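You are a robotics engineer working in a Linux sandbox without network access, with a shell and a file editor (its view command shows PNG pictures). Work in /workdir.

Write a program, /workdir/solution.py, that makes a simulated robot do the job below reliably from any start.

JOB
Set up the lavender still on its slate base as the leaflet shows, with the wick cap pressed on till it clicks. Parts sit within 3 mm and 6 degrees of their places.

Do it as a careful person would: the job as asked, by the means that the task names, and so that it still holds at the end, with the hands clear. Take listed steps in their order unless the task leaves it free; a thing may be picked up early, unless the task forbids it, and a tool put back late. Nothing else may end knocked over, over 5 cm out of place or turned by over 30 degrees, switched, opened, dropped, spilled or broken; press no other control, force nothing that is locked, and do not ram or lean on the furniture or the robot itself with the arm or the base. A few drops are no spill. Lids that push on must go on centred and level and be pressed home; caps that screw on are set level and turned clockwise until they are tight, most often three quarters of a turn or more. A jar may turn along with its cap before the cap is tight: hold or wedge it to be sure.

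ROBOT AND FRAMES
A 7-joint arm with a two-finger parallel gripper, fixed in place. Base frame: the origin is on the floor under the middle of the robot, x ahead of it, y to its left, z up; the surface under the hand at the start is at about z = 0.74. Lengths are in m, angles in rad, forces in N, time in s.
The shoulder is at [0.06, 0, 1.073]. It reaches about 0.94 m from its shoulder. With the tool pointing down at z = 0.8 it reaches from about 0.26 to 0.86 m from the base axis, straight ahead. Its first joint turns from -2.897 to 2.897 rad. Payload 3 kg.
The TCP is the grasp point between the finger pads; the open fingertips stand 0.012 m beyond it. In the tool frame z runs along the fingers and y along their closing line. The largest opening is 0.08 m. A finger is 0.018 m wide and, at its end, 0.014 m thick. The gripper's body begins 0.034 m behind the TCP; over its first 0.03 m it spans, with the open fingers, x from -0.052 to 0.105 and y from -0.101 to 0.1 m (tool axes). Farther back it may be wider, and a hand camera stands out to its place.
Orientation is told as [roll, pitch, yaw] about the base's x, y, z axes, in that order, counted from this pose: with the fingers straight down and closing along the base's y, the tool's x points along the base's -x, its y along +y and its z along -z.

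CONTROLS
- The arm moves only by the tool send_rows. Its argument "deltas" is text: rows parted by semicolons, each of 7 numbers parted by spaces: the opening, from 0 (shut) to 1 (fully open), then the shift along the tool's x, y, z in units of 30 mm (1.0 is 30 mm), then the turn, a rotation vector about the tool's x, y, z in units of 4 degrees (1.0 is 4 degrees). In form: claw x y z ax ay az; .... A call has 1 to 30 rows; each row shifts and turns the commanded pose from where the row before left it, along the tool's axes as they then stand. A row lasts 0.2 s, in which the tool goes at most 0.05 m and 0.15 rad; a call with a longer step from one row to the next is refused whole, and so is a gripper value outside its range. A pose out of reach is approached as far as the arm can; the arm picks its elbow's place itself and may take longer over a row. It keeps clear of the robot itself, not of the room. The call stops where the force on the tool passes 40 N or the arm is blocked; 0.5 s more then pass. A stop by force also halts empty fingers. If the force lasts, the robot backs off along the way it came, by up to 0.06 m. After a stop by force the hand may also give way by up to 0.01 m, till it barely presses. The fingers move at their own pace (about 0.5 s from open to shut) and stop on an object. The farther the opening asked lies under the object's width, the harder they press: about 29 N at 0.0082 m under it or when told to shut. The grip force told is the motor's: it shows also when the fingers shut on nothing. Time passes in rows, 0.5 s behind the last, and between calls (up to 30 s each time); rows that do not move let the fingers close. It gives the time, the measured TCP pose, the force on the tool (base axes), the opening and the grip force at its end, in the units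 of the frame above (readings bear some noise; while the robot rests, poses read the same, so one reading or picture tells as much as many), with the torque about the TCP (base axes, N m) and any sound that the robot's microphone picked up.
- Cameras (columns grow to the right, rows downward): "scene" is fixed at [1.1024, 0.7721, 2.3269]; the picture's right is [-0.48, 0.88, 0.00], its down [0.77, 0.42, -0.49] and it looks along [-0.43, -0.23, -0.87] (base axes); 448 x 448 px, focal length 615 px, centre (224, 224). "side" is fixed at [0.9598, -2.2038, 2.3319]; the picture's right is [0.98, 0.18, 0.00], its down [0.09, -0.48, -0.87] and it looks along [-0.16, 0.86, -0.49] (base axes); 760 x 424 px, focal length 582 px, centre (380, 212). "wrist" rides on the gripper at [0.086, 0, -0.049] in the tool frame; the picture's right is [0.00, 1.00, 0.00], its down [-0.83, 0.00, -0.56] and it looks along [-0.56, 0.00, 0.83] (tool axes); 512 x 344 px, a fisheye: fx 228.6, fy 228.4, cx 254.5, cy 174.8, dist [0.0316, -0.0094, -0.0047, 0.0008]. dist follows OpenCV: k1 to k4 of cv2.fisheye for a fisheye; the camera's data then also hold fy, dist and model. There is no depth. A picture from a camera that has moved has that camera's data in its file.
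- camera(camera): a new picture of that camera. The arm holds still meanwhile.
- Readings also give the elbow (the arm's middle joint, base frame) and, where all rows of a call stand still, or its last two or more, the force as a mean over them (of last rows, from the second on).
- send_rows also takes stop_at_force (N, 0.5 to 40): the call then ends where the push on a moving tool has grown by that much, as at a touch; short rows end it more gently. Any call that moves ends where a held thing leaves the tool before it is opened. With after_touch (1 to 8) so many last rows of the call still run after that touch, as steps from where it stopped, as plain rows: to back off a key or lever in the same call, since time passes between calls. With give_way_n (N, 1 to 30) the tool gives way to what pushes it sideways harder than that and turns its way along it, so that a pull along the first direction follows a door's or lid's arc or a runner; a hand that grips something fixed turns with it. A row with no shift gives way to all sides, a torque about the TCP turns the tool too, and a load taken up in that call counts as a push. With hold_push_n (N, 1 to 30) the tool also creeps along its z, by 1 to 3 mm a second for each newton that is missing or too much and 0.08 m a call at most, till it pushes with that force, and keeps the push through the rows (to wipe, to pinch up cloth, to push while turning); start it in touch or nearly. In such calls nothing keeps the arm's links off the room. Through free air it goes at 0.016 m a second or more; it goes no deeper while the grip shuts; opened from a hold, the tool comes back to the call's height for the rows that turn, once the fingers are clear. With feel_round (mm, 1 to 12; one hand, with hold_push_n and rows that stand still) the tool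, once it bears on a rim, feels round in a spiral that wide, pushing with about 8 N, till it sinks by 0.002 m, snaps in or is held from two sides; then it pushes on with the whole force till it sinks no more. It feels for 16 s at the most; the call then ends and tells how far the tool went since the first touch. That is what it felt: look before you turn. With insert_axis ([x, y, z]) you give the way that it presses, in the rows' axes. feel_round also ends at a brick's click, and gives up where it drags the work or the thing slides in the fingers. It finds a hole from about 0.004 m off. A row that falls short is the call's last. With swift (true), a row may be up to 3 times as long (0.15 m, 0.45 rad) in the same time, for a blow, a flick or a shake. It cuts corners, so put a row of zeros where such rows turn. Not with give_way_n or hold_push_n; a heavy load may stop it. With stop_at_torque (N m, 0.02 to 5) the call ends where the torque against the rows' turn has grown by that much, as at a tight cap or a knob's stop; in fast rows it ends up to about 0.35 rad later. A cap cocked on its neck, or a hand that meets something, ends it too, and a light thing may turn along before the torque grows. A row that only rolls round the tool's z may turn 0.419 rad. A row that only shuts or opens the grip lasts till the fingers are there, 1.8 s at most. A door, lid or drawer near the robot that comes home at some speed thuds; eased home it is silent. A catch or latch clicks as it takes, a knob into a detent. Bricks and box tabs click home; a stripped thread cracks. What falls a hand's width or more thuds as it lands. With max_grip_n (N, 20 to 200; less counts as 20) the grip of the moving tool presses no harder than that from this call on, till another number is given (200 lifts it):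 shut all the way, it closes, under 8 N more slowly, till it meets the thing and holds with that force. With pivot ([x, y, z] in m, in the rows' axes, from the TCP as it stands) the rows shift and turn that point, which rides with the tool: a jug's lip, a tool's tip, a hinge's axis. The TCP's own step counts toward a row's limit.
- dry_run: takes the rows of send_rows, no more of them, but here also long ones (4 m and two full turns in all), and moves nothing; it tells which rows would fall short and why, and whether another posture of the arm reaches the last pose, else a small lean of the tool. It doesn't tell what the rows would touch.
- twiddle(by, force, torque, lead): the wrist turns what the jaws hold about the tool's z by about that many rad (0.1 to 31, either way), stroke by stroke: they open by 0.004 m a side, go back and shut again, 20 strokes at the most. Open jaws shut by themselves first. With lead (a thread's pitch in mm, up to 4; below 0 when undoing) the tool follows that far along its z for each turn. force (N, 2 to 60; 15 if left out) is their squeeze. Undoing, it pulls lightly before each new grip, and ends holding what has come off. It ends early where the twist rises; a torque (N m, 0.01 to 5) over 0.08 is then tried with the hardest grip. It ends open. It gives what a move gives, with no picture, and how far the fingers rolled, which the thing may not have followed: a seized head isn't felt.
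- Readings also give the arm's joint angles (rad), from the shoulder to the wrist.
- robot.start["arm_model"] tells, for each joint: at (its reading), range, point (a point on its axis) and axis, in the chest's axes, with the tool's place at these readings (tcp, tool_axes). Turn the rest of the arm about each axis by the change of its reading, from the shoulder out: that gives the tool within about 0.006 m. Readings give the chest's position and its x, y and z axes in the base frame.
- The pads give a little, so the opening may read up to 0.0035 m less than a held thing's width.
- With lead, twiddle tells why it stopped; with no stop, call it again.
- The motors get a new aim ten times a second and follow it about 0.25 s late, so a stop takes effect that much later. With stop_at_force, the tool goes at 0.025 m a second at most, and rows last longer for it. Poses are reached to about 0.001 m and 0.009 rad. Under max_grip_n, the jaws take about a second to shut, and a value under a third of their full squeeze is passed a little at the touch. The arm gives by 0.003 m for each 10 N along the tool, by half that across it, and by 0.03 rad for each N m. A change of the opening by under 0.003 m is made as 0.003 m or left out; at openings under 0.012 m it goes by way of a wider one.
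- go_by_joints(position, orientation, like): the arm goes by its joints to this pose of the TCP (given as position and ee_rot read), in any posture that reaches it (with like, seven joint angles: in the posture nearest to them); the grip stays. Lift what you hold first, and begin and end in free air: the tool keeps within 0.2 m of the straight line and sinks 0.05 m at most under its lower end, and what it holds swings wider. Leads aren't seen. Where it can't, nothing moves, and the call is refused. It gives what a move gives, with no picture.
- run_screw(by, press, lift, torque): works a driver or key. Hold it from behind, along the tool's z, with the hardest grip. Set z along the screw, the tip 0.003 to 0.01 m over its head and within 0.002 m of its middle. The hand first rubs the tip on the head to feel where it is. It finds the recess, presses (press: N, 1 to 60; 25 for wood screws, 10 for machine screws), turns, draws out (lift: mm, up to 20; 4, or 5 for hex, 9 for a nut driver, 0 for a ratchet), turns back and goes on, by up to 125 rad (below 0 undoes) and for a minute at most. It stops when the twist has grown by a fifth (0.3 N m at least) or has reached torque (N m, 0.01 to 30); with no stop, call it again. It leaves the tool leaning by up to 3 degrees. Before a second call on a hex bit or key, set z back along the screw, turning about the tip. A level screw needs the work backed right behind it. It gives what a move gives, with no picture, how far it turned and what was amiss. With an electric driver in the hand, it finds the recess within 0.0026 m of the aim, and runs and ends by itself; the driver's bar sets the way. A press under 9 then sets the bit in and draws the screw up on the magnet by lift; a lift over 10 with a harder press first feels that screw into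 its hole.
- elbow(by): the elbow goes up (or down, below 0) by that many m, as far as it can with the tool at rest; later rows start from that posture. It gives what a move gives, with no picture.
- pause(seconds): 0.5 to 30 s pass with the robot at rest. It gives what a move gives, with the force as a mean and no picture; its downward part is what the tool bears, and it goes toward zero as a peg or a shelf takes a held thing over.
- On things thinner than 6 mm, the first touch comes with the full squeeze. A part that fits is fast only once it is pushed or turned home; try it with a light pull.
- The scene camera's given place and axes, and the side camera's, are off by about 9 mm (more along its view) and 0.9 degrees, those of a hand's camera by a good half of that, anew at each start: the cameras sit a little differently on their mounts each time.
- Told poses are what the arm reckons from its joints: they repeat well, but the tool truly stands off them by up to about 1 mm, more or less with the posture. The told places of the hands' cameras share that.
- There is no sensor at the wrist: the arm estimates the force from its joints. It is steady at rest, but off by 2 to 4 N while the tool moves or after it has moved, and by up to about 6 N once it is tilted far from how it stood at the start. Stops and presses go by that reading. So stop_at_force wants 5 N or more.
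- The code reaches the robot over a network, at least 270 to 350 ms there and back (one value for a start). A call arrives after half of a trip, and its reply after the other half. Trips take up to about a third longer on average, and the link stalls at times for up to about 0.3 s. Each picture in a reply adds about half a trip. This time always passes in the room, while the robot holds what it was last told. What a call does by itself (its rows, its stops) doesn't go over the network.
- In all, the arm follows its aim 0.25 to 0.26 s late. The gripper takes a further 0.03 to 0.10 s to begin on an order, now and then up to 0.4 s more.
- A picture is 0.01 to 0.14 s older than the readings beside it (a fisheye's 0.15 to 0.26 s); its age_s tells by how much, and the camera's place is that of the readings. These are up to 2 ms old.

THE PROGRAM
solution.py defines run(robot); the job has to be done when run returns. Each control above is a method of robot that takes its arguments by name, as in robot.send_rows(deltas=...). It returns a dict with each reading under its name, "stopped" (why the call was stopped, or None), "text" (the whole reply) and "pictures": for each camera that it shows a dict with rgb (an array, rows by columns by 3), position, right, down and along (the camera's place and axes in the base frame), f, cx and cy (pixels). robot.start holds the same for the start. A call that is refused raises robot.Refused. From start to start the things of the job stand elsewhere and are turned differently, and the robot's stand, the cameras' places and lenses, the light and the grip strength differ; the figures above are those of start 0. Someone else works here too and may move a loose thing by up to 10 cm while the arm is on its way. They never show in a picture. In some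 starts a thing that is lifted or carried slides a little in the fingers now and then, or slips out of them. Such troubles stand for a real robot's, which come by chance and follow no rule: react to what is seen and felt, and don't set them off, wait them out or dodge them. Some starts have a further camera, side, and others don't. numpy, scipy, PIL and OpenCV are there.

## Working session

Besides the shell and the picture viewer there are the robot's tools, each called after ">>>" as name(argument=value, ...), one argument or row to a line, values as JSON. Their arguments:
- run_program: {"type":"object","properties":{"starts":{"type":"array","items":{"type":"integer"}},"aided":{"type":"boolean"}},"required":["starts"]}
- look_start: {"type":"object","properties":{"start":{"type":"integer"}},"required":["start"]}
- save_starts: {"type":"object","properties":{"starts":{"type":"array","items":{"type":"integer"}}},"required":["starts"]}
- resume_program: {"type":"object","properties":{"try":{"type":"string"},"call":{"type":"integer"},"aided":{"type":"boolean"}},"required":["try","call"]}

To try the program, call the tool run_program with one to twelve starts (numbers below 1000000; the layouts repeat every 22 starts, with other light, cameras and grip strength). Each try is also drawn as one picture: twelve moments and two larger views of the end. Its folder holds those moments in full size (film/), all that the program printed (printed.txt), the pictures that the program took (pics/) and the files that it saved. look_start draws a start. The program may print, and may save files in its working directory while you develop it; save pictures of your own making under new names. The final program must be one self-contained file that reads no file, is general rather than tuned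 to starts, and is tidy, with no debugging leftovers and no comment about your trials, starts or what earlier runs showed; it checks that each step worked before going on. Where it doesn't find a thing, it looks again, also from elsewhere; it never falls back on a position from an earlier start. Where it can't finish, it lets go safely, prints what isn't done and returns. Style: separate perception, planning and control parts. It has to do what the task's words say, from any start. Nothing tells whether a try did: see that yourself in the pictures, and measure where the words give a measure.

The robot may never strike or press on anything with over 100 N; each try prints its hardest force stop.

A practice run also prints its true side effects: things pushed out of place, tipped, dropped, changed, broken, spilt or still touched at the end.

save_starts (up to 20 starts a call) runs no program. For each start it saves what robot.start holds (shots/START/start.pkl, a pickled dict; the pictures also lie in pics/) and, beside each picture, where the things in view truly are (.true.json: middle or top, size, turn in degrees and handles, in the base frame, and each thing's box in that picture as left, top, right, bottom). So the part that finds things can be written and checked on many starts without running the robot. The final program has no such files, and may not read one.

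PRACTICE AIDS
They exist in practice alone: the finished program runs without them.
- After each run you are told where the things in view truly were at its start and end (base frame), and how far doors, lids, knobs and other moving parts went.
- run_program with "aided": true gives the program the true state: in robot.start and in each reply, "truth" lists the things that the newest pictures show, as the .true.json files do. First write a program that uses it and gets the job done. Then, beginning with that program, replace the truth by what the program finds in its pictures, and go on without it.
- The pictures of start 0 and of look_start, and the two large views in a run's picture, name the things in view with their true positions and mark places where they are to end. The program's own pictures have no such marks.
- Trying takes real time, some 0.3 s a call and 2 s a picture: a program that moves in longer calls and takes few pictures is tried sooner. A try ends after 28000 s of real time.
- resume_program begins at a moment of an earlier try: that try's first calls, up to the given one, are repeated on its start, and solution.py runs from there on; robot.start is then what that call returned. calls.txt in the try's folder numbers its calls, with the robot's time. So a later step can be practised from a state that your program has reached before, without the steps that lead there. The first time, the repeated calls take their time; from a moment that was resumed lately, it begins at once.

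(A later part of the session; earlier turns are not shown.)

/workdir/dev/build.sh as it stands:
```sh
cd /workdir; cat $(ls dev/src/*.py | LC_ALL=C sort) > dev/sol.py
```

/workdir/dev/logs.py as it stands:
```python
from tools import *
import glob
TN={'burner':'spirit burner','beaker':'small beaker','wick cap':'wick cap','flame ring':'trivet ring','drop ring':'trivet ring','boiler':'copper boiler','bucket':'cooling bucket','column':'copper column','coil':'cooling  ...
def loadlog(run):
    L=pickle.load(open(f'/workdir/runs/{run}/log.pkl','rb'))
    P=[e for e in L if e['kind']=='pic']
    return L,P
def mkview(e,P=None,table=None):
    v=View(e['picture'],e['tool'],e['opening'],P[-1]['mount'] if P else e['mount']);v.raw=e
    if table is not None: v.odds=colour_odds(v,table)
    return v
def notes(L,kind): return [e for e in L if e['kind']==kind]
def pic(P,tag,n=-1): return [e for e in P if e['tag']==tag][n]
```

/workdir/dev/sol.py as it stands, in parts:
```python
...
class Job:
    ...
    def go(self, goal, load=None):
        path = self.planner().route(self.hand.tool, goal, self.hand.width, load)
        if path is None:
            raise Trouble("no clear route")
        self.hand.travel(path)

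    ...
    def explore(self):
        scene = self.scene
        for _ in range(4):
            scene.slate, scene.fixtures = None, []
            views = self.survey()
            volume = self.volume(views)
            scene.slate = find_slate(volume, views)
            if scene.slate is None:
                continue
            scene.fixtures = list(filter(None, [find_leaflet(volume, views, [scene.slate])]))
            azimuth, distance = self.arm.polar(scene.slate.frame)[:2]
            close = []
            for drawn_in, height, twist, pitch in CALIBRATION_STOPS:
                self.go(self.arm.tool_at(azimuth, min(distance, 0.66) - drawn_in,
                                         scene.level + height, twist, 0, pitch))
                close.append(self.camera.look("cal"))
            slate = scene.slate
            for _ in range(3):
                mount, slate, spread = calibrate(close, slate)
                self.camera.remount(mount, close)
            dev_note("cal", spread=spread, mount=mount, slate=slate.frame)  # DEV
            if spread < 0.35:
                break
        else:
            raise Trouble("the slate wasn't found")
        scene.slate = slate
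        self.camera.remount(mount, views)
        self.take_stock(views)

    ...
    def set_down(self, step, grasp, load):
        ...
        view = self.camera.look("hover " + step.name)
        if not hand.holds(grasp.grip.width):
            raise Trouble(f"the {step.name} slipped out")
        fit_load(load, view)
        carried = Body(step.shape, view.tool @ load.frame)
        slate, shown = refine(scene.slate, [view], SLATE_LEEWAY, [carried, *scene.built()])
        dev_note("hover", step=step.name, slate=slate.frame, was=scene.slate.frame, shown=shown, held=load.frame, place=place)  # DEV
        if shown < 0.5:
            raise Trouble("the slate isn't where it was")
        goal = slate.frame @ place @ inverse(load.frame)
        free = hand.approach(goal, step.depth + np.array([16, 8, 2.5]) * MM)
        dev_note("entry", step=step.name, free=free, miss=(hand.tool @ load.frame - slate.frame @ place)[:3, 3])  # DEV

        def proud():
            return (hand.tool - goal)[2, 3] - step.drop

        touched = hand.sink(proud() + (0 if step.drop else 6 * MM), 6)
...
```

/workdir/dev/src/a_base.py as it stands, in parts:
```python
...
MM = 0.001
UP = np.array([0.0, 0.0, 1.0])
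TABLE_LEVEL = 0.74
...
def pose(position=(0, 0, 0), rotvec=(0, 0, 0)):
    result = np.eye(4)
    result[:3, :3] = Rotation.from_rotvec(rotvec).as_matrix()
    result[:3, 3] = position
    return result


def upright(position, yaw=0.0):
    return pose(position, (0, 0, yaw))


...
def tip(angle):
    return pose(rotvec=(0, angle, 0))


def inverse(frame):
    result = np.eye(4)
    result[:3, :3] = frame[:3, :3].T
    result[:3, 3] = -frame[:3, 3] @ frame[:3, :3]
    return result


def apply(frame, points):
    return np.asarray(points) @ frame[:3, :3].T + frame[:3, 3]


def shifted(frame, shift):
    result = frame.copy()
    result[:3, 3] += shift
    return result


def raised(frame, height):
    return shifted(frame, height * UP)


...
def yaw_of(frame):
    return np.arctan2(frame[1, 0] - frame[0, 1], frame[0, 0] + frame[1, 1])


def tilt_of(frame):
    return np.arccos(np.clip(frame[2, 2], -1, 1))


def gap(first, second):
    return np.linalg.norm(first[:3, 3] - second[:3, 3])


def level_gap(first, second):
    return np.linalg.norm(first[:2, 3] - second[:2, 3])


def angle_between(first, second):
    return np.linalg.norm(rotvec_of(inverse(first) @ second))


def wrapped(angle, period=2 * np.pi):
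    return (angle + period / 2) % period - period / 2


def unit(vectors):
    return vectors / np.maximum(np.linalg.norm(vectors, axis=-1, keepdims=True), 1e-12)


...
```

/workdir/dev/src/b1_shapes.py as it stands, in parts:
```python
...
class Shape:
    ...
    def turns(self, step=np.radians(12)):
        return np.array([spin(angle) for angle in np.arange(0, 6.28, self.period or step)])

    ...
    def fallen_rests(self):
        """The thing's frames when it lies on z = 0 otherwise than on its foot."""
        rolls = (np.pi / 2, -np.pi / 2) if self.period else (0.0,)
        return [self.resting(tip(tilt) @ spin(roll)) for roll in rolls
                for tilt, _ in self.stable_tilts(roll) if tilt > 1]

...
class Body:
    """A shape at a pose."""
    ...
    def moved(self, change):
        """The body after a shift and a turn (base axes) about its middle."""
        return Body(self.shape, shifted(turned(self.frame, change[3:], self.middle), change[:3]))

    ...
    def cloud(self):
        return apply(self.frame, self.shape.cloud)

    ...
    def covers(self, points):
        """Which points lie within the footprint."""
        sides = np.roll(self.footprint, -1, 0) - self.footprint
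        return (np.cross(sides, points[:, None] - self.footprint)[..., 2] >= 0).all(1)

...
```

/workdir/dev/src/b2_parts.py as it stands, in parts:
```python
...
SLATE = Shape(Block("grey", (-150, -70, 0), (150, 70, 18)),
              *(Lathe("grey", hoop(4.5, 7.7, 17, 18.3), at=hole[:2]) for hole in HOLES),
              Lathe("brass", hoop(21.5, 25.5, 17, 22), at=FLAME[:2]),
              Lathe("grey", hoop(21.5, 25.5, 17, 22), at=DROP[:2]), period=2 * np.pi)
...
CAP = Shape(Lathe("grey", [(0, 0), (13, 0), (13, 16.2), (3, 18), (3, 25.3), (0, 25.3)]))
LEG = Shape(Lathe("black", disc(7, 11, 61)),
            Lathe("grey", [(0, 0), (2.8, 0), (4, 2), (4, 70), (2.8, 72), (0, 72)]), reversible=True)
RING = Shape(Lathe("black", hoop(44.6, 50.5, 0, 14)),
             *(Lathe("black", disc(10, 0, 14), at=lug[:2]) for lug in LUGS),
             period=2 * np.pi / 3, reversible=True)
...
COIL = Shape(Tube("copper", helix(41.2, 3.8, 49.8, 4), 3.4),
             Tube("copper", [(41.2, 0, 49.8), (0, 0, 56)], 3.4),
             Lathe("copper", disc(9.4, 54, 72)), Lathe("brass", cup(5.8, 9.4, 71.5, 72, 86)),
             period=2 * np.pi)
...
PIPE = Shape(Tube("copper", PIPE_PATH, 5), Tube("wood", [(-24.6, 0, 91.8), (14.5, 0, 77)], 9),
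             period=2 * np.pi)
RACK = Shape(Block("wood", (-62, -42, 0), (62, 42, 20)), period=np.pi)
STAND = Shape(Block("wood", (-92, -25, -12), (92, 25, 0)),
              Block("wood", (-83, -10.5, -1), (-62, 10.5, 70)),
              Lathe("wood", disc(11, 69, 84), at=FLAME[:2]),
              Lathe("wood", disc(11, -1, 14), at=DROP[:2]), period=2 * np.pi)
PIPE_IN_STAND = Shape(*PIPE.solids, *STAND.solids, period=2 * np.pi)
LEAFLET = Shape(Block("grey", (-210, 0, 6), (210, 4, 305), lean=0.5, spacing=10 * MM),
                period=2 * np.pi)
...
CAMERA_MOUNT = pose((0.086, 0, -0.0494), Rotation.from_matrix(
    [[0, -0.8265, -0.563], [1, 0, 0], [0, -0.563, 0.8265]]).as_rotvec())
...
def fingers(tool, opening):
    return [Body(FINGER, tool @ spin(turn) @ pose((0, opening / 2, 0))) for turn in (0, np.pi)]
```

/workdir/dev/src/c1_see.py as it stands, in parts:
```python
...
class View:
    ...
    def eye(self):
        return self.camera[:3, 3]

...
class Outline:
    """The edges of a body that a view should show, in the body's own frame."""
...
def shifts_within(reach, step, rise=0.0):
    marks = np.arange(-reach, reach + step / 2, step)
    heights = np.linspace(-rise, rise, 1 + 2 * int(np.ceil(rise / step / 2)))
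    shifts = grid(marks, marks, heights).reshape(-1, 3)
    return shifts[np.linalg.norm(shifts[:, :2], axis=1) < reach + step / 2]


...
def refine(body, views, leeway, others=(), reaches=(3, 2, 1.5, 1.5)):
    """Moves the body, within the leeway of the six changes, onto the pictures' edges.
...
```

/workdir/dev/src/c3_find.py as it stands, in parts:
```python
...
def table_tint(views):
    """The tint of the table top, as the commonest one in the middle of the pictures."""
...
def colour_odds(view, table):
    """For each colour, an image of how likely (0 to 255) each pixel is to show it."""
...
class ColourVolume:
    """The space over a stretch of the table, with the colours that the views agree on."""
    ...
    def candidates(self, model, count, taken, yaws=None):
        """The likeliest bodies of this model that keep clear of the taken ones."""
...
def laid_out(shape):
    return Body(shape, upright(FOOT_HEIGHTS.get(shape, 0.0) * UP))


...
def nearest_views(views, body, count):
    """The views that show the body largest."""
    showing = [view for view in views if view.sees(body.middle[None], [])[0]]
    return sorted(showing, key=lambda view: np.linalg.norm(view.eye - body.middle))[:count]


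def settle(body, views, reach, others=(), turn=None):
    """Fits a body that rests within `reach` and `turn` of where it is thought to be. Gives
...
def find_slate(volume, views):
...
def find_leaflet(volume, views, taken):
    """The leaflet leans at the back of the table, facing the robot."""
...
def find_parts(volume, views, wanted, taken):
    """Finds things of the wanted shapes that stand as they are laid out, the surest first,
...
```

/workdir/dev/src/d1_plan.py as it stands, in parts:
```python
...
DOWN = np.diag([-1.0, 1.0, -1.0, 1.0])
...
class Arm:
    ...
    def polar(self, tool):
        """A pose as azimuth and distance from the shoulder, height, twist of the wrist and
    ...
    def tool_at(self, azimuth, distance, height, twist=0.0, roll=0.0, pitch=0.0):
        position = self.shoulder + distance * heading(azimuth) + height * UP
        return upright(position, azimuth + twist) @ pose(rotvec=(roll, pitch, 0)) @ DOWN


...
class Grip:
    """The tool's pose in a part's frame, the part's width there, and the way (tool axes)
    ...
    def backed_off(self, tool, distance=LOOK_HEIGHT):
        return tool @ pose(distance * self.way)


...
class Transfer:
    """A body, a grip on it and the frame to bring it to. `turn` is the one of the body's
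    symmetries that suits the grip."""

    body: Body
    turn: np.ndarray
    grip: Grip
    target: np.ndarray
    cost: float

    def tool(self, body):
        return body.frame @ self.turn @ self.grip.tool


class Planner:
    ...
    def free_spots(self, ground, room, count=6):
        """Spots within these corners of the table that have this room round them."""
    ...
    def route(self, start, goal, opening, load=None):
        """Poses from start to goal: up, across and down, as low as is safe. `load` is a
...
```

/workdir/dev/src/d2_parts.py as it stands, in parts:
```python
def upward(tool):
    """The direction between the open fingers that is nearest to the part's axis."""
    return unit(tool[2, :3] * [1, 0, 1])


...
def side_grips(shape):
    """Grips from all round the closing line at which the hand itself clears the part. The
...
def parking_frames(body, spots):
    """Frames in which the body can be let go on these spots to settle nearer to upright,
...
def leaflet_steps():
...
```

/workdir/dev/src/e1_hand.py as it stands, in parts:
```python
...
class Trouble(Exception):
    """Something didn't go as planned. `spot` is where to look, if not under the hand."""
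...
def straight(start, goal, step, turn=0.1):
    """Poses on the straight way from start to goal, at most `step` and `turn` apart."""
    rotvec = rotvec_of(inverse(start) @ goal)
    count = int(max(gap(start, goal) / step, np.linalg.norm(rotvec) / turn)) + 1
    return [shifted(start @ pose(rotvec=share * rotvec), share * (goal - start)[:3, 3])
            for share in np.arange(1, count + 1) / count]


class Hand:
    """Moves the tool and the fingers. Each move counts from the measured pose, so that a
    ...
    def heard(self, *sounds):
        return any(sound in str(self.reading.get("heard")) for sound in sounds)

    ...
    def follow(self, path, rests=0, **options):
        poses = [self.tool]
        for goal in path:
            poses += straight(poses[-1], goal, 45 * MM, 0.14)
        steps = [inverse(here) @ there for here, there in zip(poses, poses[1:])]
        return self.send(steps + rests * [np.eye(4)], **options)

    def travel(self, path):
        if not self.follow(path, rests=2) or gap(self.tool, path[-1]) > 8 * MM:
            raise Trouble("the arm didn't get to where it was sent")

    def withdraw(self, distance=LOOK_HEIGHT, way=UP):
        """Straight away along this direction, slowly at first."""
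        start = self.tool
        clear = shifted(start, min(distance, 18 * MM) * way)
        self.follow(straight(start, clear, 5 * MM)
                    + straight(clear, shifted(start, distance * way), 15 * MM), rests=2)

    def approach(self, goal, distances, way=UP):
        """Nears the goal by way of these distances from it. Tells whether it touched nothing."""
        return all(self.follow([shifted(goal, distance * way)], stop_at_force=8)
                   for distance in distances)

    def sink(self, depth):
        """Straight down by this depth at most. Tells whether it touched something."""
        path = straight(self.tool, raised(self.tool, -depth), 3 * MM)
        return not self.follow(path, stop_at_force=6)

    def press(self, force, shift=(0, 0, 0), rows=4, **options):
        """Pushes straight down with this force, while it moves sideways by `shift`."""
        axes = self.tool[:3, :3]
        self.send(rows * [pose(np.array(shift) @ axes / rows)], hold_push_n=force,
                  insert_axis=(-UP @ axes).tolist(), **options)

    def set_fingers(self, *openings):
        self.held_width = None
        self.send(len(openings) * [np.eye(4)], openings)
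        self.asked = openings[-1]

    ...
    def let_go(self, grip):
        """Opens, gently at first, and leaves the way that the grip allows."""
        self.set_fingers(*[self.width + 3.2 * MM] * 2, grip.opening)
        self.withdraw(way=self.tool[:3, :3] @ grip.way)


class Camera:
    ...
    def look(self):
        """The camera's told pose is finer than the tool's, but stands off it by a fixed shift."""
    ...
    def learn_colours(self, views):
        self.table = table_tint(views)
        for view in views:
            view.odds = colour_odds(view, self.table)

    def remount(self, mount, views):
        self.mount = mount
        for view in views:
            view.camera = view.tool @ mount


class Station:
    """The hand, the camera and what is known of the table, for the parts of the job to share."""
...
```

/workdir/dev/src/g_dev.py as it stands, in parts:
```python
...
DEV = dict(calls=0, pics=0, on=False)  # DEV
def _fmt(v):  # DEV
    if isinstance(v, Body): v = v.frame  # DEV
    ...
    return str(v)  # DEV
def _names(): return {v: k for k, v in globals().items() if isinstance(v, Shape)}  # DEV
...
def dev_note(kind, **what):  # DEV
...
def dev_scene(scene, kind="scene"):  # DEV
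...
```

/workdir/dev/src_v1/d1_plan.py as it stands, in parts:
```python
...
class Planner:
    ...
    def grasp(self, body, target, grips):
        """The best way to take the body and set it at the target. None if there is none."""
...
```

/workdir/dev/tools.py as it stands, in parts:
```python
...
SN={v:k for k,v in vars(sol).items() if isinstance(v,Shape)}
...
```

```bash
cd /workdir/dev/src; cat > c4_scene.py <<'EOF'


ON_TABLE = [2 * MM, 2 * MM, 0, 0, 0, 0.005]
IN_SEAT = [2 * MM, 2 * MM, 0.3 * MM, 0.005, 0.005, 0.05]
IN_HAND = [MM, 0.3 * MM, MM, 0.01, 0.02, 0.01]
ANY_WAY = [4 * MM, 4 * MM, 4 * MM, 0.12, 0.12, 0.12]


def fit_freely(body, views, others, reach=6 * MM):
    """Fits a body that may have shifted and tilted a little in any way."""
    guess, _ = search(body, views, shifts_within(reach, 1.5 * MM, rise=reach), others)
    return refine(guess, views, ANY_WAY, others, reaches=(5, 4, 3, 2, 1.5, 1.5))


def fit_load(load, view):
    """Where the view shows the load, which may have slid down in the fingers."""
    local = copy.copy(view)
    local.tool, local.camera = np.eye(4), inverse(view.tool) @ view.camera
    guess, _ = search(load, [local], -np.arange(0, 18, 0.5)[:, None] * MM * upward(view.tool))
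    (_, kept_shown), (slid, shown) = (refine(body, [local], IN_HAND) for body in (load, guess))
    dev_note("load", held=load, kept_shown=kept_shown, slid=(slid.frame - load.frame)[:3, 3], shown=shown)  # DEV
    return slid if gap(slid.frame, load.frame) > 1.5 * MM and shown > kept_shown - 0.02 else load


def misfit(frame, place, shape):
    """How far a part is from its place, as a share of what the job allows."""
    off = inverse(place) @ frame
    yaw = wrapped(yaw_of(off), shape.period) if shape.period else 0
    distance = np.linalg.norm(apply(off, shape.middle) - shape.middle)
    return max(distance / (3 * MM), np.hypot(tilt_of(off), yaw) / np.radians(6))


def in_sight(body, views, others):
    """The views that show enough of the body's outline to judge it by."""
    near = [view for view in nearest_views(views, body, 4)
            if np.linalg.norm(view.eye - body.middle) < 0.5]
    return [view for view in near if Outline(view, body, others).outer.sum() > 30]


def find_stray(volume, views, shape, others):
    """Finds a part that may have fallen: on the table or on something flat, any way up."""
    flat = [body for body in others if body.shape in (SLATE, RACK)]
    taken = [body for body in others if body.shape not in (SLATE, RACK, RING, STAND)]
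    rests = [laid_out(shape).frame] * (shape is not PIPE) + shape.fallen_rests()
    fits = []
    for rest, height in itertools.product(rests, (0, 18 * MM)):
        bodies = volume.candidates(Body(shape, raised(rest, height)), 30, taken)
        bodies = [body for body in bodies
                  if any(base.covers(body.middle[None])[0] for base in flat) == bool(height)]
        fits += [settle(body, nearest_views(views, body, 4), 8 * MM, others) for body in bodies[:3]]
    body, quality = max(fits, key=lambda fit: fit[1], default=(None, 0))
    dev_note("stray", body=body, quality=quality)  # DEV
    return body if quality > 0.4 else None


class Scene:
    """What is known of the things on the table. Placed parts count from the slate."""

    def __init__(self, steps):
        self.steps, self.slate, self.ground = steps, None, None
        self.fixtures, self.loose, self.placed = [], [], {}

    @property
    def level(self):
        return self.slate.frame[2, 3] if self.slate else TABLE_LEVEL

    def built(self, *without):
        return [Body(part.shape, self.slate.frame @ part.frame)
                for name, part in self.placed.items() if name not in without]

    def bodies(self, *without):
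        """All that is known, except these loose bodies and the parts placed in these steps."""
        known = [self.slate, *self.fixtures, *self.loose, *self.built(*without)]
        return [body for body in known if body not in (None, *without)]

    def near(self, frame, *without):
        """The bodies that may hide something at this pose from a camera above it."""
        return [body for body in self.bodies(*without)
                if level_gap(body.frame, frame) < body.shape.extent + 0.15]

    def missing(self):
        """The steps whose parts are neither in their places nor known to lie about."""
        stock, missing = Counter(body.shape for body in self.loose), []
        for step in self.steps:
            stock[step.shape] -= step.name not in self.placed
            if step.name not in self.placed and stock[step.shape] < 0:
                missing.append(step)
        return missing

    def seat(self, step):
        """The step's place, moved along with what it rests on where that stands clearly off."""
        places = {other.name: other.place for other in self.steps}
        offsets = [(self.placed[name].frame - places[name])[:3, 3] * [1, 1, 0]
                   for name in step.supports]
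        offset = np.mean(offsets or [np.zeros(3)], 0)
        return shifted(step.place, unit(offset) * max(np.linalg.norm(offset) - 0.7 * MM, 0))

    def take_stock(self, views, middle, reach):
        """Brings all this up to date with views of a stretch of the table. Tells whether
        everything is accounted for."""
        volume = ColourVolume(views, middle, reach, self.level)
        if not self.still_there(self.slate, views):
            slate = find_slate(volume, views)
            if slate is None:
                return False
            self.slate = slate
        self.fixtures = [body for body in self.fixtures
                         if body.shape is RACK or self.still_there(body, views)]
        if not self.fixture(LEAFLET):
            self.fixtures += filter(None, [find_leaflet(volume, views, [self.slate])])
        for step in reversed(self.steps):
            if step.name in self.placed:
                self.inspect(step, views)
        self.loose = [body for body in self.loose if self.still_there(body, views)]
        if self.ground is None:
            self.find_laid_out(volume, views)
        else:
            self.find_strays(volume, views)
        dev_scene(self)  # DEV
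        return not self.missing()

    def fixture(self, shape):
        return next((body for body in self.fixtures if body.shape is shape), None)

    def still_there(self, body, views):
        others = self.near(body.frame, body)
        views = in_sight(body, views, others)
        quality = settle(body, views, 3 * MM, others)[1] if len(views) > 1 else 1.0
        if quality < 0.5: dev_note("doubt", shape=_names()[body.shape], body=body, quality=quality)  # DEV
        return quality > 0.3

    def inspect(self, step, views):
        """Measures a placed part. One that sits badly counts as loose again if it can be
        taken off; one that isn't there counts as missing."""
        part = Body(step.shape, self.slate.frame @ self.placed[step.name].frame)
        others = self.near(part.frame, step.name)
        views = in_sight(part, views, others)
        if len(views) < 2 or any(step.name in other.supports and other.name in self.placed
                                 for other in self.steps):
            return
        (seated, seated_shown), (free, free_shown) = (refine(part, views, IN_SEAT, others),
                                                      fit_freely(part, views, others))
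        part = free if free_shown > seated_shown + 0.1 else seated
        off = misfit(part.frame, self.slate.frame @ step.place, step.shape)
        dev_note("inspect", name=step.name, seated_shown=seated_shown, free_shown=free_shown, off=off, part=inverse(self.slate.frame @ step.place) @ part.frame)  # DEV
        if max(seated_shown, free_shown) < 0.25:
            del self.placed[step.name]
        elif off > 0.75 and not step.drop:
            del self.placed[step.name]
            self.loose.append(part)
        else:
            self.placed[step.name] = Body(step.shape, inverse(self.slate.frame) @ part.frame)

    def find_laid_out(self, volume, views):
        wanted = [PIPE_IN_STAND if step.shape is PIPE else step.shape for step in self.missing()]
        taken = [body for body in self.bodies() if body.shape is not RACK]
        for body in find_parts(volume, views, wanted, taken):
            if body.shape is PIPE_IN_STAND:
                self.fixtures.append(Body(STAND, body.frame))
                body = Body(PIPE, body.frame)
            self.loose.append(body)
        if not self.missing():
            legs = np.array([body.frame[:2, 3] for body in self.loose if body.shape is LEG])
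            x, y = np.linalg.svd(legs - legs.mean(0))[2][0]
            self.fixtures.append(Body(RACK, upright((*legs.mean(0), self.level), np.arctan2(y, x))))
            self.ground = np.array([body.middle[:2] for body in (self.slate, *self.loose)])

    def find_strays(self, volume, views):
        for step in self.missing():
            if step.shape is PIPE and not self.fixture(STAND):
                for body in find_parts(volume, views, [PIPE_IN_STAND], [self.slate]):
                    self.fixtures.append(Body(STAND, body.frame))
                    self.loose.append(Body(PIPE, body.frame))
        for step in self.missing():
            self.loose += filter(None, [find_stray(volume, views, step.shape, self.bodies())])
EOF
cat > f1_job.py <<'EOF'


# ======================================================================================
# The job
# ======================================================================================

class Scout:
    """Carries the camera about to find things."""

    SURVEY_HEIGHT = 1.05
    # Azimuth (degrees) and distance from the shoulder.
    SURVEY_STOPS = [(0, 0.40), (24, 0.40), (48, 0.40), (72, 0.40), (96, 0.40),
                    (92, 0.62), (70, 0.62), (48, 0.62), (26, 0.62), (4, 0.62)]
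    SURVEY_STRETCH = (0.4, 0.4), 0.6
    # Over a spot: drawn in by, twist, pitch.
    CALIBRATION_STOPS = [(0.03, -1.4, 0), (0, 0, 0.35), (0.05, 0, -0.15),
                         (0, 1.5, 0), (0, 3.0, 0), (0, 3.0, -0.3)]
    ROUND_STOPS = [(0, -1.4, 0), (0.02, 0, 0), (0, 1.5, 0), (0, 3.0, 0)]

    def __init__(self, station):
        self.station, self.scene, self.surveys = station, station.scene, 0

    def views_from(self, tools):
        station, views = self.station, []
        station.hand.set_fingers(Hand.SPAN)
        for tool in tools:
            path = station.planner().route(station.hand.tool, tool, Hand.SPAN)
            if path is not None:
                station.hand.travel(path)
                views.append(station.camera.look())
        return views

    def survey(self):
        """Views of the whole table, from other places each time."""
        aside, twist = [(0, 0), (10, 0.7), (-8, -0.7)][self.surveys % 3]
        self.surveys += 1
        return self.views_from(
            self.station.arm.tool_at(np.radians(azimuth + aside), distance, self.SURVEY_HEIGHT, twist)
            for azimuth, distance in self.SURVEY_STOPS)

    def look_round(self, spot, stops=ROUND_STOPS):
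        """Close views of a spot from all sides."""
        arm, scene = self.station.arm, self.scene
        azimuth, distance = arm.polar(pose(spot) @ DOWN)[:2]
        tops = [body.cloud()[:, 2].max() for body in scene.near(pose(spot))
                if body.shape is not LEAFLET]
        height = max(scene.level + 0.16, max(tops, default=0) + 0.045)
        distance = np.clip(distance, 0.3, 0.66)
        return self.views_from(arm.tool_at(azimuth, distance - drawn_in, height, twist, 0, pitch)
                               for drawn_in, twist, pitch in stops)

    def explore(self):
        """Finds the slate, calibrates the camera on it and finds the parts."""
        camera, scene = self.station.camera, self.scene
        for _ in range(4):
            scene.slate, scene.fixtures = None, []
            views = self.survey()
            camera.learn_colours(views)
            if self.find_base(views) and self.calibrate(views):
                break
        else:
            raise Trouble("the slate wasn't found")
        if not scene.take_stock(views, *self.SURVEY_STRETCH):
            self.search()

    def find_base(self, views):
        scene = self.scene
        volume = ColourVolume(views, *self.SURVEY_STRETCH, scene.level)
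        scene.slate = find_slate(volume, views)
        if scene.slate:
            scene.fixtures += filter(None, [find_leaflet(volume, views, [scene.slate])])
        return scene.slate

    def calibrate(self, earlier_views):
        views = self.look_round(self.scene.slate.middle, self.CALIBRATION_STOPS)
        slate = self.scene.slate
        for _ in range(3):
            mount, slate, spread = calibrate(views, slate)
            dev_note("cal", spread=spread, mount=mount, slate=slate.frame)  # DEV
            self.station.camera.remount(mount if spread < 2 else CAMERA_MOUNT, views + earlier_views)
        self.scene.slate = slate
        return spread < 0.35

    def search(self, spot=None):
        """Looks round the spot and then, while something is missing, all over the table."""
        views = [] if spot is None else self.look_round(spot)
        if views and self.scene.take_stock(views, spot, 0.22):
            return
        for _ in range(3):
            if self.scene.take_stock(views + self.survey(), *self.SURVEY_STRETCH):
                return
        names = ", ".join(step.name for step in self.scene.missing())
        raise Trouble(f"not to be found: {names or 'slate'}")


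class Fitter:
    """Takes parts and sets them down."""

    def __init__(self, station):
        self.station, self.hand, self.scene = station, station.hand, station.scene
        self.look = station.camera.look

    # ---- Taking a part -------------------------------------------------------------------

    def line_up(self, plan):
        """Brings the hand over the part of the transfer that `plan` gives and finds the part
        there exactly. Where it turns out to be turned, plans again."""
        scene, turn = self.scene, np.pi
        for _ in range(5):
            transfer = plan()
            expected, grip = transfer.body, transfer.grip
            self.hand.set_fingers(grip.opening)
            self.station.go(grip.backed_off(transfer.tool(expected)))
            if not (expected.stands and expected.shape in (RING, COIL)):
                turn = 0.12
            body, quality = settle(expected, [self.look()], 6 * MM,
                                   scene.near(expected.frame, expected), turn)
            dev_note("look", body=body, was=expected, quality=quality, grip=grip.tool, cost=transfer.cost)  # DEV
            if quality < 0.3:
                raise Trouble("a part isn't where it was", expected.middle)
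            scene.loose[scene.loose.index(expected)] = transfer.body = body
            if angle_between(expected.frame, body.frame) < 0.1:
                return transfer
            turn = 0.12
        raise Trouble("a part can't be made out", expected.middle)

    def take(self, transfer):
        """Gives the load: the part in the tool's frame."""
        hand, body, grip = self.hand, transfer.body, transfer.grip
        goal = transfer.tool(body)
        hand.follow(straight(hand.tool, grip.backed_off(goal, 40 * MM), 10 * MM))
        if not (hand.approach(goal, np.array([22, 8, 0]) * MM, goal[:3, :3] @ grip.way)
                and hand.grasp(grip.width)):
            hand.set_fingers(grip.opening)
            hand.withdraw(way=goal[:3, :3] @ grip.way)
            raise Trouble("the fingers didn't get hold of a part", body.middle)
        view = self.look()
        self.scene.loose.remove(body)
        held = inverse(view.tool) @ body.frame @ transfer.turn
        dev_note("shut", held=held, shown=refine(body, [view], IN_SEAT)[1])  # DEV
        centred = (inverse(grip.tool) - held)[1, 3]
        hand.withdraw()
        return Body(body.shape, shifted(held, (0, centred, 0)))

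    # ---- Setting it down -----------------------------------------------------------------

    def carry(self, load, target, depth):
        """Brings the load over the target. Gives it as it is then seen, with that view."""
        self.station.go(raised(target @ inverse(load.frame), depth + 30 * MM), load)
        view = self.look()
        return fit_load(load, view), view

    def lower(self, load, target, depth):
        """Lowers the load on the target. Tells whether it touched something."""
        hand, goal = self.hand, target @ inverse(load.frame)
        return (not hand.approach(goal, depth + np.array([16, 8, 2.5]) * MM)
                or hand.sink((hand.tool - goal)[2, 3] + 8 * MM))

    def slate_in(self, view, *in_front):
        scene = self.scene
        slate, shown = refine(scene.slate, [view], ON_TABLE, [*in_front, *scene.built()])
        dev_note("slate", slate=slate, was=scene.slate, shown=shown)  # DEV
        if shown < 0.45:
            raise Trouble("the slate isn't where it was", scene.slate.middle)
        if gap(slate.frame, scene.slate.frame) > 1.5 * MM:
            scene.slate = slate
        return slate

    def insert(self, step, load, target, feel):
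        """Tells whether the load went home."""
        hand = self.hand
        if step.drop:
            goal = raised(target @ inverse(load.frame), step.drop)
            return hand.approach(goal, np.array([24, 16, 11, 5, 0]) * MM)

        def proud():
            return (hand.tool @ load.frame - target)[2, 3]

        touched = self.lower(load, target, step.depth)
        dev_note("sunk", touched=touched, proud=proud() * 1000, miss=(hand.tool @ load.frame - target)[:3, 3])  # DEV
        if proud() > 1.8 * MM:
            load = fit_load(load, self.look())
        if proud() > 1.8 * MM:
            hand.press(10)
            dev_note("pushed", proud=proud() * 1000)  # DEV
        if proud() > 1.8 * MM and feel:
            hand.press(10, rows=5, feel_round=3)
            dev_note("felt", proud=proud() * 1000, text=hand.reading["text"])  # DEV
        return touched and proud() <= 1.8 * MM

    def install(self, step, transfer, load):
        scene = self.scene
        turn = inverse(raised(scene.slate.frame @ step.place, step.drop)) @ transfer.target
        place = scene.seat(step) @ turn
        for attempt in range(3):
            load, view = self.carry(load, scene.slate.frame @ place, step.depth)
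            slate = self.slate_in(view, Body(load.shape, view.tool @ load.frame))
            if self.insert(step, load, slate.frame @ place, feel=attempt > 0):
                break
            self.hand.withdraw(step.depth + 30 * MM)
        else:
            raise Trouble(f"the {step.name} won't go in", slate.middle)
        self.hand.let_go(transfer.grip)
        scene.placed[step.name] = Body(step.shape, place)

    def set_aside(self, load, grip, target):
        """Sets the load down anywhere but in its place; it has to be found again."""
        depth = 15 * MM
        load, _ = self.carry(load, target, depth)
        self.lower(load, target, depth)
        self.hand.let_go(grip)

    # ---- Finishing and checking a step ---------------------------------------------------

    def measure(self, step):
        """The placed part, as a view from where the hand is shows it."""
        scene, view = self.scene, self.look()
        slate, others = self.slate_in(view), scene.built(step.name)
        part = Body(step.shape, slate.frame @ scene.placed[step.name].frame)
        part, _ = search(part, [view], shifts_within(3 * MM if step.drop else MM, 0.5 * MM), others)
        part, shown = refine(part, [view], IN_SEAT, others)
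        dev_note("measure", off=inverse(slate.frame @ step.place) @ part.frame, shown=shown, misfit=misfit(part.frame, slate.frame @ step.place, step.shape))  # DEV
        if shown < 0.35:
            raise Trouble(f"the {step.name} isn't seen in its place", part.middle)
        scene.placed[step.name] = Body(step.shape, inverse(slate.frame) @ part.frame)
        return misfit(part.frame, slate.frame @ step.place, step.shape)

    def stance_over(self, step, height, opening):
        """Brings the hand over a placed part. Gives the pose at which the lowest edge of
        the fingertips is at this height on the part's axis."""
        part = Body(step.shape, self.scene.slate.frame @ self.scene.placed[step.name].frame)
        grips = [Grip(tool, opening - 14 * MM, upward(tool))
                 for pitch in np.radians(range(-32, 33, 8))
                 for tool in [pose(height * UP) @ tip(pitch) @ DOWN
                              @ pose((9 * MM * np.sign(pitch), 0, -12 * MM))]]
        transfer = self.station.planner(step.name).transfer(part, grips, part.frame @ part.shape.turns())
        if transfer is None:
            raise Trouble(f"the {step.name} can't be reached")
        self.hand.set_fingers(opening)
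        self.station.go(raised(transfer.tool(part), 30 * MM))
        return transfer.tool(part)

    def touch(self, goal):
        hand = self.hand
        if hand.approach(goal, np.array([16, 8, 3]) * MM) and hand.sink(8 * MM):
            return
        hand.withdraw()
        raise Trouble("the fingertips didn't meet the part where it should be")

    def press_home(self, step):
        """Presses on the cap, to both sides of its wick, till it clicks."""
        hand = self.hand
        self.touch(self.stance_over(step, 18 * MM, 12.5 * MM))
        for force in (12, 18, 22, 26, 30):
            if hand.heard("snap", "click"):
                break
            hand.press(force)
        clicked = hand.heard("snap", "click")
        dev_note("pressed", clicked=clicked, force=force)  # DEV
        hand.withdraw()
        if not clicked:
            raise Trouble(f"the {step.name} didn't click")

    def centre(self, step):
        """Slides a part that was let fall to the middle of its place with a light touch."""
        scene = self.scene
        goal = self.stance_over(step, step.shape.high[2], 0)
        self.touch(goal)
        off = (scene.placed[step.name].frame - step.place)[:3, 3] * [1, 1, 0]
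        self.hand.press(4, -scene.slate.frame[:3, :3] @ off)
        self.hand.withdraw()
        self.hand.set_fingers(Hand.SPAN)

    def finish(self, step):
        """Checks that the part sits well, and does what is left to do for it."""
        off = self.measure(step)
        for _ in range(4):
            if step.drop and off > 0.6:
                self.centre(step)
                off = self.measure(step)
        if off > 0.75:
            raise Trouble(f"the {step.name} sits badly", apply(self.scene.slate.frame, step.place[:3, 3]))
        if step.shape is CAP:
            self.press_home(step)


class Job:
    """Takes the leaflet's steps in their order and deals with what goes wrong."""

    ROUNDS = 60

    def __init__(self, robot):
        self.station = Station(robot)
        self.scout, self.fitter = Scout(self.station), Fitter(self.station)
        self.hand, self.scene, self.finished = self.station.hand, self.station.scene, set()

    def undone(self):
        self.finished &= set(self.scene.placed)
        return [step for step in self.scene.steps if step.name not in self.finished]

    def grips(self, body):
        usual = next(step.grips for step in self.scene.steps if step.shape is body.shape)
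        return usual if tilt_of(body.frame) < 0.3 else usual + side_grips(body.shape)

    def direct(self, step, body, *without):
        """The transfer of this body to the step's place."""
        target = raised(self.scene.slate.frame @ step.place, step.drop)
        return self.station.planner(body, *without).transfer(
            body, self.grips(body), target @ step.shape.turns())

    def aside(self, body):
        """The transfer of this body to a free spot, as near to upright as can be."""
        planner = self.station.planner(body)
        spots = planner.free_spots(self.scene.ground, body.shape.extent + 15 * MM)
        return planner.transfer(body, self.grips(body), *parking_frames(body, spots)) if spots else None

    def plan(self, step):
        """The next transfer for the step: a fallen part comes first."""
        bodies = [body for body in self.scene.loose if body.shape is step.shape]
        bodies = [body for body in bodies if not body.stands][:1] or bodies
        transfers = list(filter(None, (self.direct(step, body) for body in bodies)))
        if transfers:
            return min(transfers, key=lambda transfer: transfer.cost)
        if not bodies:
            raise Trouble(f"the {step.name} is missing")
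        neighbours = sorted((body for body in self.scene.loose if body not in bodies),
                            key=lambda body: level_gap(body.frame, bodies[0].frame))
        for body in [bodies[0], *neighbours[:3]]:
            transfer = self.aside(body)
            if transfer:
                transfer.aside = True
                return transfer
        raise Trouble(f"there is no way to take the {step.name}")

    def advance(self, step):
        fitter = self.fitter
        if step.name in self.scene.placed:
            fitter.finish(step)
            self.finished.add(step.name)
            return
        transfer = fitter.line_up(lambda: self.plan(step))
        load = fitter.take(transfer)
        try:
            if transfer.aside:
                fitter.set_aside(load, transfer.grip, transfer.target)
                self.scout.search(transfer.target[:3, 3])
            else:
                fitter.install(step, transfer, load)
        except Trouble:
            if self.hand.held_width:
                fitter.set_aside(load, transfer.grip, transfer.body.frame @ transfer.turn)
                self.scene.loose.append(transfer.body)
            raise

    def run(self):
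        self.scout.explore()
        for _ in range(self.ROUNDS):
            if not self.undone():
                self.scout.search(self.scene.slate.middle)
            if not self.undone():
                return
            step = self.undone()[0]
            DEV["step"] = step.name  # DEV
            try:
                self.advance(step)
            except Trouble as trouble:
                print(f"At the {step.name}: {trouble}.")
                dev_note("trouble", what=str(trouble), tool=self.hand.tool)  # DEV
                dev_scene(self.scene, "before")  # DEV
                spot = self.hand.tool[:3, 3] if trouble.spot is None else trouble.spot
                self.hand.withdraw(40 * MM)
                self.scout.search(spot)

    def leave(self):
        """Sets down whatever is still held, and takes the hand away."""
        hand = self.hand
        if hand.held_width:
            hand.sink(hand.tool[2, 3] - self.scene.level)
            hand.set_fingers(hand.width + 14 * MM)
        hand.withdraw()


def run(robot):
    DEV["on"] = True  # DEV
    job = Job(robot)
    for part in (job.run, job.leave):
        try:
            part()
        except (Trouble, robot.Refused) as trouble:
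            print(f"Stopped: {trouble}.")
    undone = [step.name for step in job.undone()]
    print(f"Not done: {', '.join(undone)}." if undone else "The still is set up.")
EOF
python3 - <<'EOF'
s=open('/workdir/dev/src/d1_plan.py').read()
s=s.replace('''    target: np.ndarray
    cost: float

''','''    target: np.ndarray
    cost: float
    aside: bool = False

''')
open('/workdir/dev/src/d1_plan.py','w').write(s)
s=open('/workdir/dev/logs.py').read()
s=s.replace('''    L=pickle.load(open(f'/workdir/runs/{run}/log.pkl','rb'))
''','''    f=open(f'/workdir/runs/{run}/log.pkl','rb');L=[]
    try:
        while True:
            e=pickle.load(f);L+=e if isinstance(e,list) else [e]
    except (EOFError,pickle.UnpicklingError): pass
''')
s=s.replace("    if table is not None: v.odds=colour_odds(v,table)","    if table is None and P: table=P[-1].get('table')\n    if table is not None: v.odds=colour_odds(v,table)")
s+='''
def pics(P,tag,step=None): return [e for e in P if e['tag']==tag and step in (None,e.get('step'))]
def mkscene(e):
    sc=Scene(leaflet_steps());S={s.name:s for s in sc.steps};un=lambda l:[Body(getattr(sol,n),f) for n,f in l]
    sc.slate=Body(SLATE,e['slate']);sc.fixtures=un(e['fixtures']);sc.loose=un(e['loose']);sc.placed={k:Body(S[k].shape,f) for k,f in e['placed'].items()};sc.ground=e['ground'];return sc
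def nudged(b,c): return b.moved(c).frame
'''
open('/workdir/dev/logs.py','w').write(s)
s=open('/workdir/dev/tools.py').read()
s+='\ndef nudged(b,c): return b.moved(c).frame\n'
open('/workdir/dev/tools.py','w').write(s)
EOF
cd ..; sh build.sh; cat > h5.py <<'EOF'
from logs import *
import resource
sol.DEV['print']=True
for run in sys.argv[1:]:
    L,P=loadlog(run);V=[mkview(e,P) for e in P[:10]];C=[mkview(e,P) for e in P[10:16]];t0=time.time()
    tt=table_tint(V)
    for v in V+C: v.odds=colour_odds(v,tt)
    vol=ColourVolume(V,(0.4,0.4),0.6,0.74);sc=Scene(leaflet_steps());sc.slate=find_slate(vol,V);del vol
    print(run,sol._fmt(sc.slate),time.time()-t0)
    for _ in range(3):
        m,sc.slate,sp=calibrate(C,sc.slate)
        for v in V+C: v.camera=v.tool@m
    print(sp,sc.take_stock(V,(0.4,0.4),0.6),[(SN[b.shape],round(float(b.quality),2)) for b in sc.loose if hasattr(b,'quality')][-4:],[SN[b.shape] for b in sc.fixtures],[np.degrees(yaw_of(b.frame)).round() for b in sc.loose if b.shape is RING],time.time()-t0,resource.getrusage(0).ru_maxrss//1024)
    pack=lambda bodies:[(SN[b.shape],b.frame) for b in bodies]
    pickle.dump(dict(slate=sc.slate.frame,fixtures=pack(sc.fixtures),loose=pack(sc.loose),placed={},ground=sc.ground),open(f'/tmp/sc_{run}.pkl','wb'))
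    del L,P
EOF
python3 h5.py 010_start3 010_start12 010_start5
```

```text
Traceback (most recent call last):
  File "/workdir/dev/h5.py", line 1, in <module>
    from logs import *
  File "/workdir/dev/logs.py", line 1, in <module>
    from tools import *
  File "/workdir/dev/tools.py", line 2, in <module>
    from sol import *
  File "/workdir/dev/sol.py", line 382, in <module>
    SLATE = Shape(Block("grey", (-150, -70, 0), (150, 70, 18)),
  File "/workdir/dev/sol.py", line 383, in <genexpr>
    *(Lathe("grey", hoop(4.5, 7.7, 17, 18.3), at=hole[:2]) for hole in HOLES),
                    ^^^^
NameError: name 'hoop' is not defined
```

```bash
cd /workdir/dev; ls; wc -l src/* src_v1/*; cat build.sh; cat src/a_base.py
```

```text
build.sh
cal0.py
cal1.py
e1.py
e2.py
e3.py
e4.py
f1.py
f10.py
f11.py
f2.py
f3.py
f4.py
f5.py
f6.py
f7.py
f8.py
f9.py
g1.py
g2.py
geo.py
h1.py
h2.py
h3.py
h4.py
h5.py
leaf.py
logs.py
mont.py
mot.py
mounts007.pkl
p2.py
prof.py
slides.py
sol.py
src
src_v1
t1.py
tools.py
x0.npy
x1.py
   112 src/a_base.py
   246 src/b1_shapes.py
    84 src/b2_parts.py
   152 src/c1_see.py
    24 src/c2_cal.py
   204 src/c3_find.py
   175 src/c4_scene.py
   246 src/d1_plan.py
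   122 src/d2_parts.py
   160 src/e1_hand.py
   392 src/f1_job.py
    30 src/g_dev.py
    94 src_v1/a_base.py
   212 src_v1/b1_shapes.py
    72 src_v1/b2_parts.py
   151 src_v1/c1_see.py
    31 src_v1/c2_cal.py
   184 src_v1/c3_find.py
    49 src_v1/c4_scene.py
   178 src_v1/d1_plan.py
   102 src_v1/d2_parts.py
   126 src_v1/e1_hand.py
   222 src_v1/f1_job.py
    25 src_v1/g_dev.py
  3393 total
cd /workdir; cat $(ls dev/src/*.py | LC_ALL=C sort) > dev/sol.py
"""Sets up the lavender still on its slate base, step by step as the leaflet shows.

The parts of this file: geometry, models of the things, perception (hand camera only),
planning, control, and the job itself. Poses are 4 x 4 matrices; lengths are in m
unless a table says mm.
"""
import copy
import functools
import itertools
from collections import Counter
from dataclasses import dataclass

import cv2
import numpy as np
from scipy import ndimage
from scipy.optimize import least_squares
from scipy.spatial import ConvexHull, Delaunay, cKDTree
from scipy.spatial.transform import Rotation

MM = 0.001
UP = np.array([0.0, 0.0, 1.0])
TABLE_LEVEL = 0.74


# ======================================================================================
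# Geometry
# ======================================================================================

def pose(position=(0, 0, 0), rotvec=(0, 0, 0)):
    result = np.eye(4)
    result[:3, :3] = Rotation.from_rotvec(rotvec).as_matrix()
    result[:3, 3] = position
    return result


def upright(position, yaw=0.0):
    return pose(position, (0, 0, yaw))


def spin(angle):
    return pose(rotvec=(0, 0, angle))


def tip(angle):
    return pose(rotvec=(0, angle, 0))


def inverse(frame):
    result = np.eye(4)
    result[:3, :3] = frame[:3, :3].T
    result[:3, 3] = -frame[:3, 3] @ frame[:3, :3]
    return result


def apply(frame, points):
    return np.asarray(points) @ frame[:3, :3].T + frame[:3, 3]


def shifted(frame, shift):
    result = frame.copy()
    result[:3, 3] += shift
    return result


def raised(frame, height):
    return shifted(frame, height * UP)


def turned(frame, rotvec, centre):
    """The frame after a turn (base axes) about this point."""
    return pose(centre, rotvec) @ shifted(frame, -np.asarray(centre))


def rotvec_of(frame):
    return Rotation.from_matrix(frame[:3, :3]).as_rotvec()


def yaw_of(frame):
    return np.arctan2(frame[1, 0] - frame[0, 1], frame[0, 0] + frame[1, 1])


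def tilt_of(frame):
    return np.arccos(np.clip(frame[2, 2], -1, 1))


def gap(first, second):
    return np.linalg.norm(first[:3, 3] - second[:3, 3])


def level_gap(first, second):
    return np.linalg.norm(first[:2, 3] - second[:2, 3])


def angle_between(first, second):
    return np.linalg.norm(rotvec_of(inverse(first) @ second))


def wrapped(angle, period=2 * np.pi):
    return (angle + period / 2) % period - period / 2


def unit(vectors):
    return vectors / np.maximum(np.linalg.norm(vectors, axis=-1, keepdims=True), 1e-12)


def heading(angle):
    return np.stack([np.cos(angle), np.sin(angle), np.zeros_like(angle)], -1)


def grid(*axes):
    return np.stack(np.meshgrid(*axes, indexing="ij"), -1)
```

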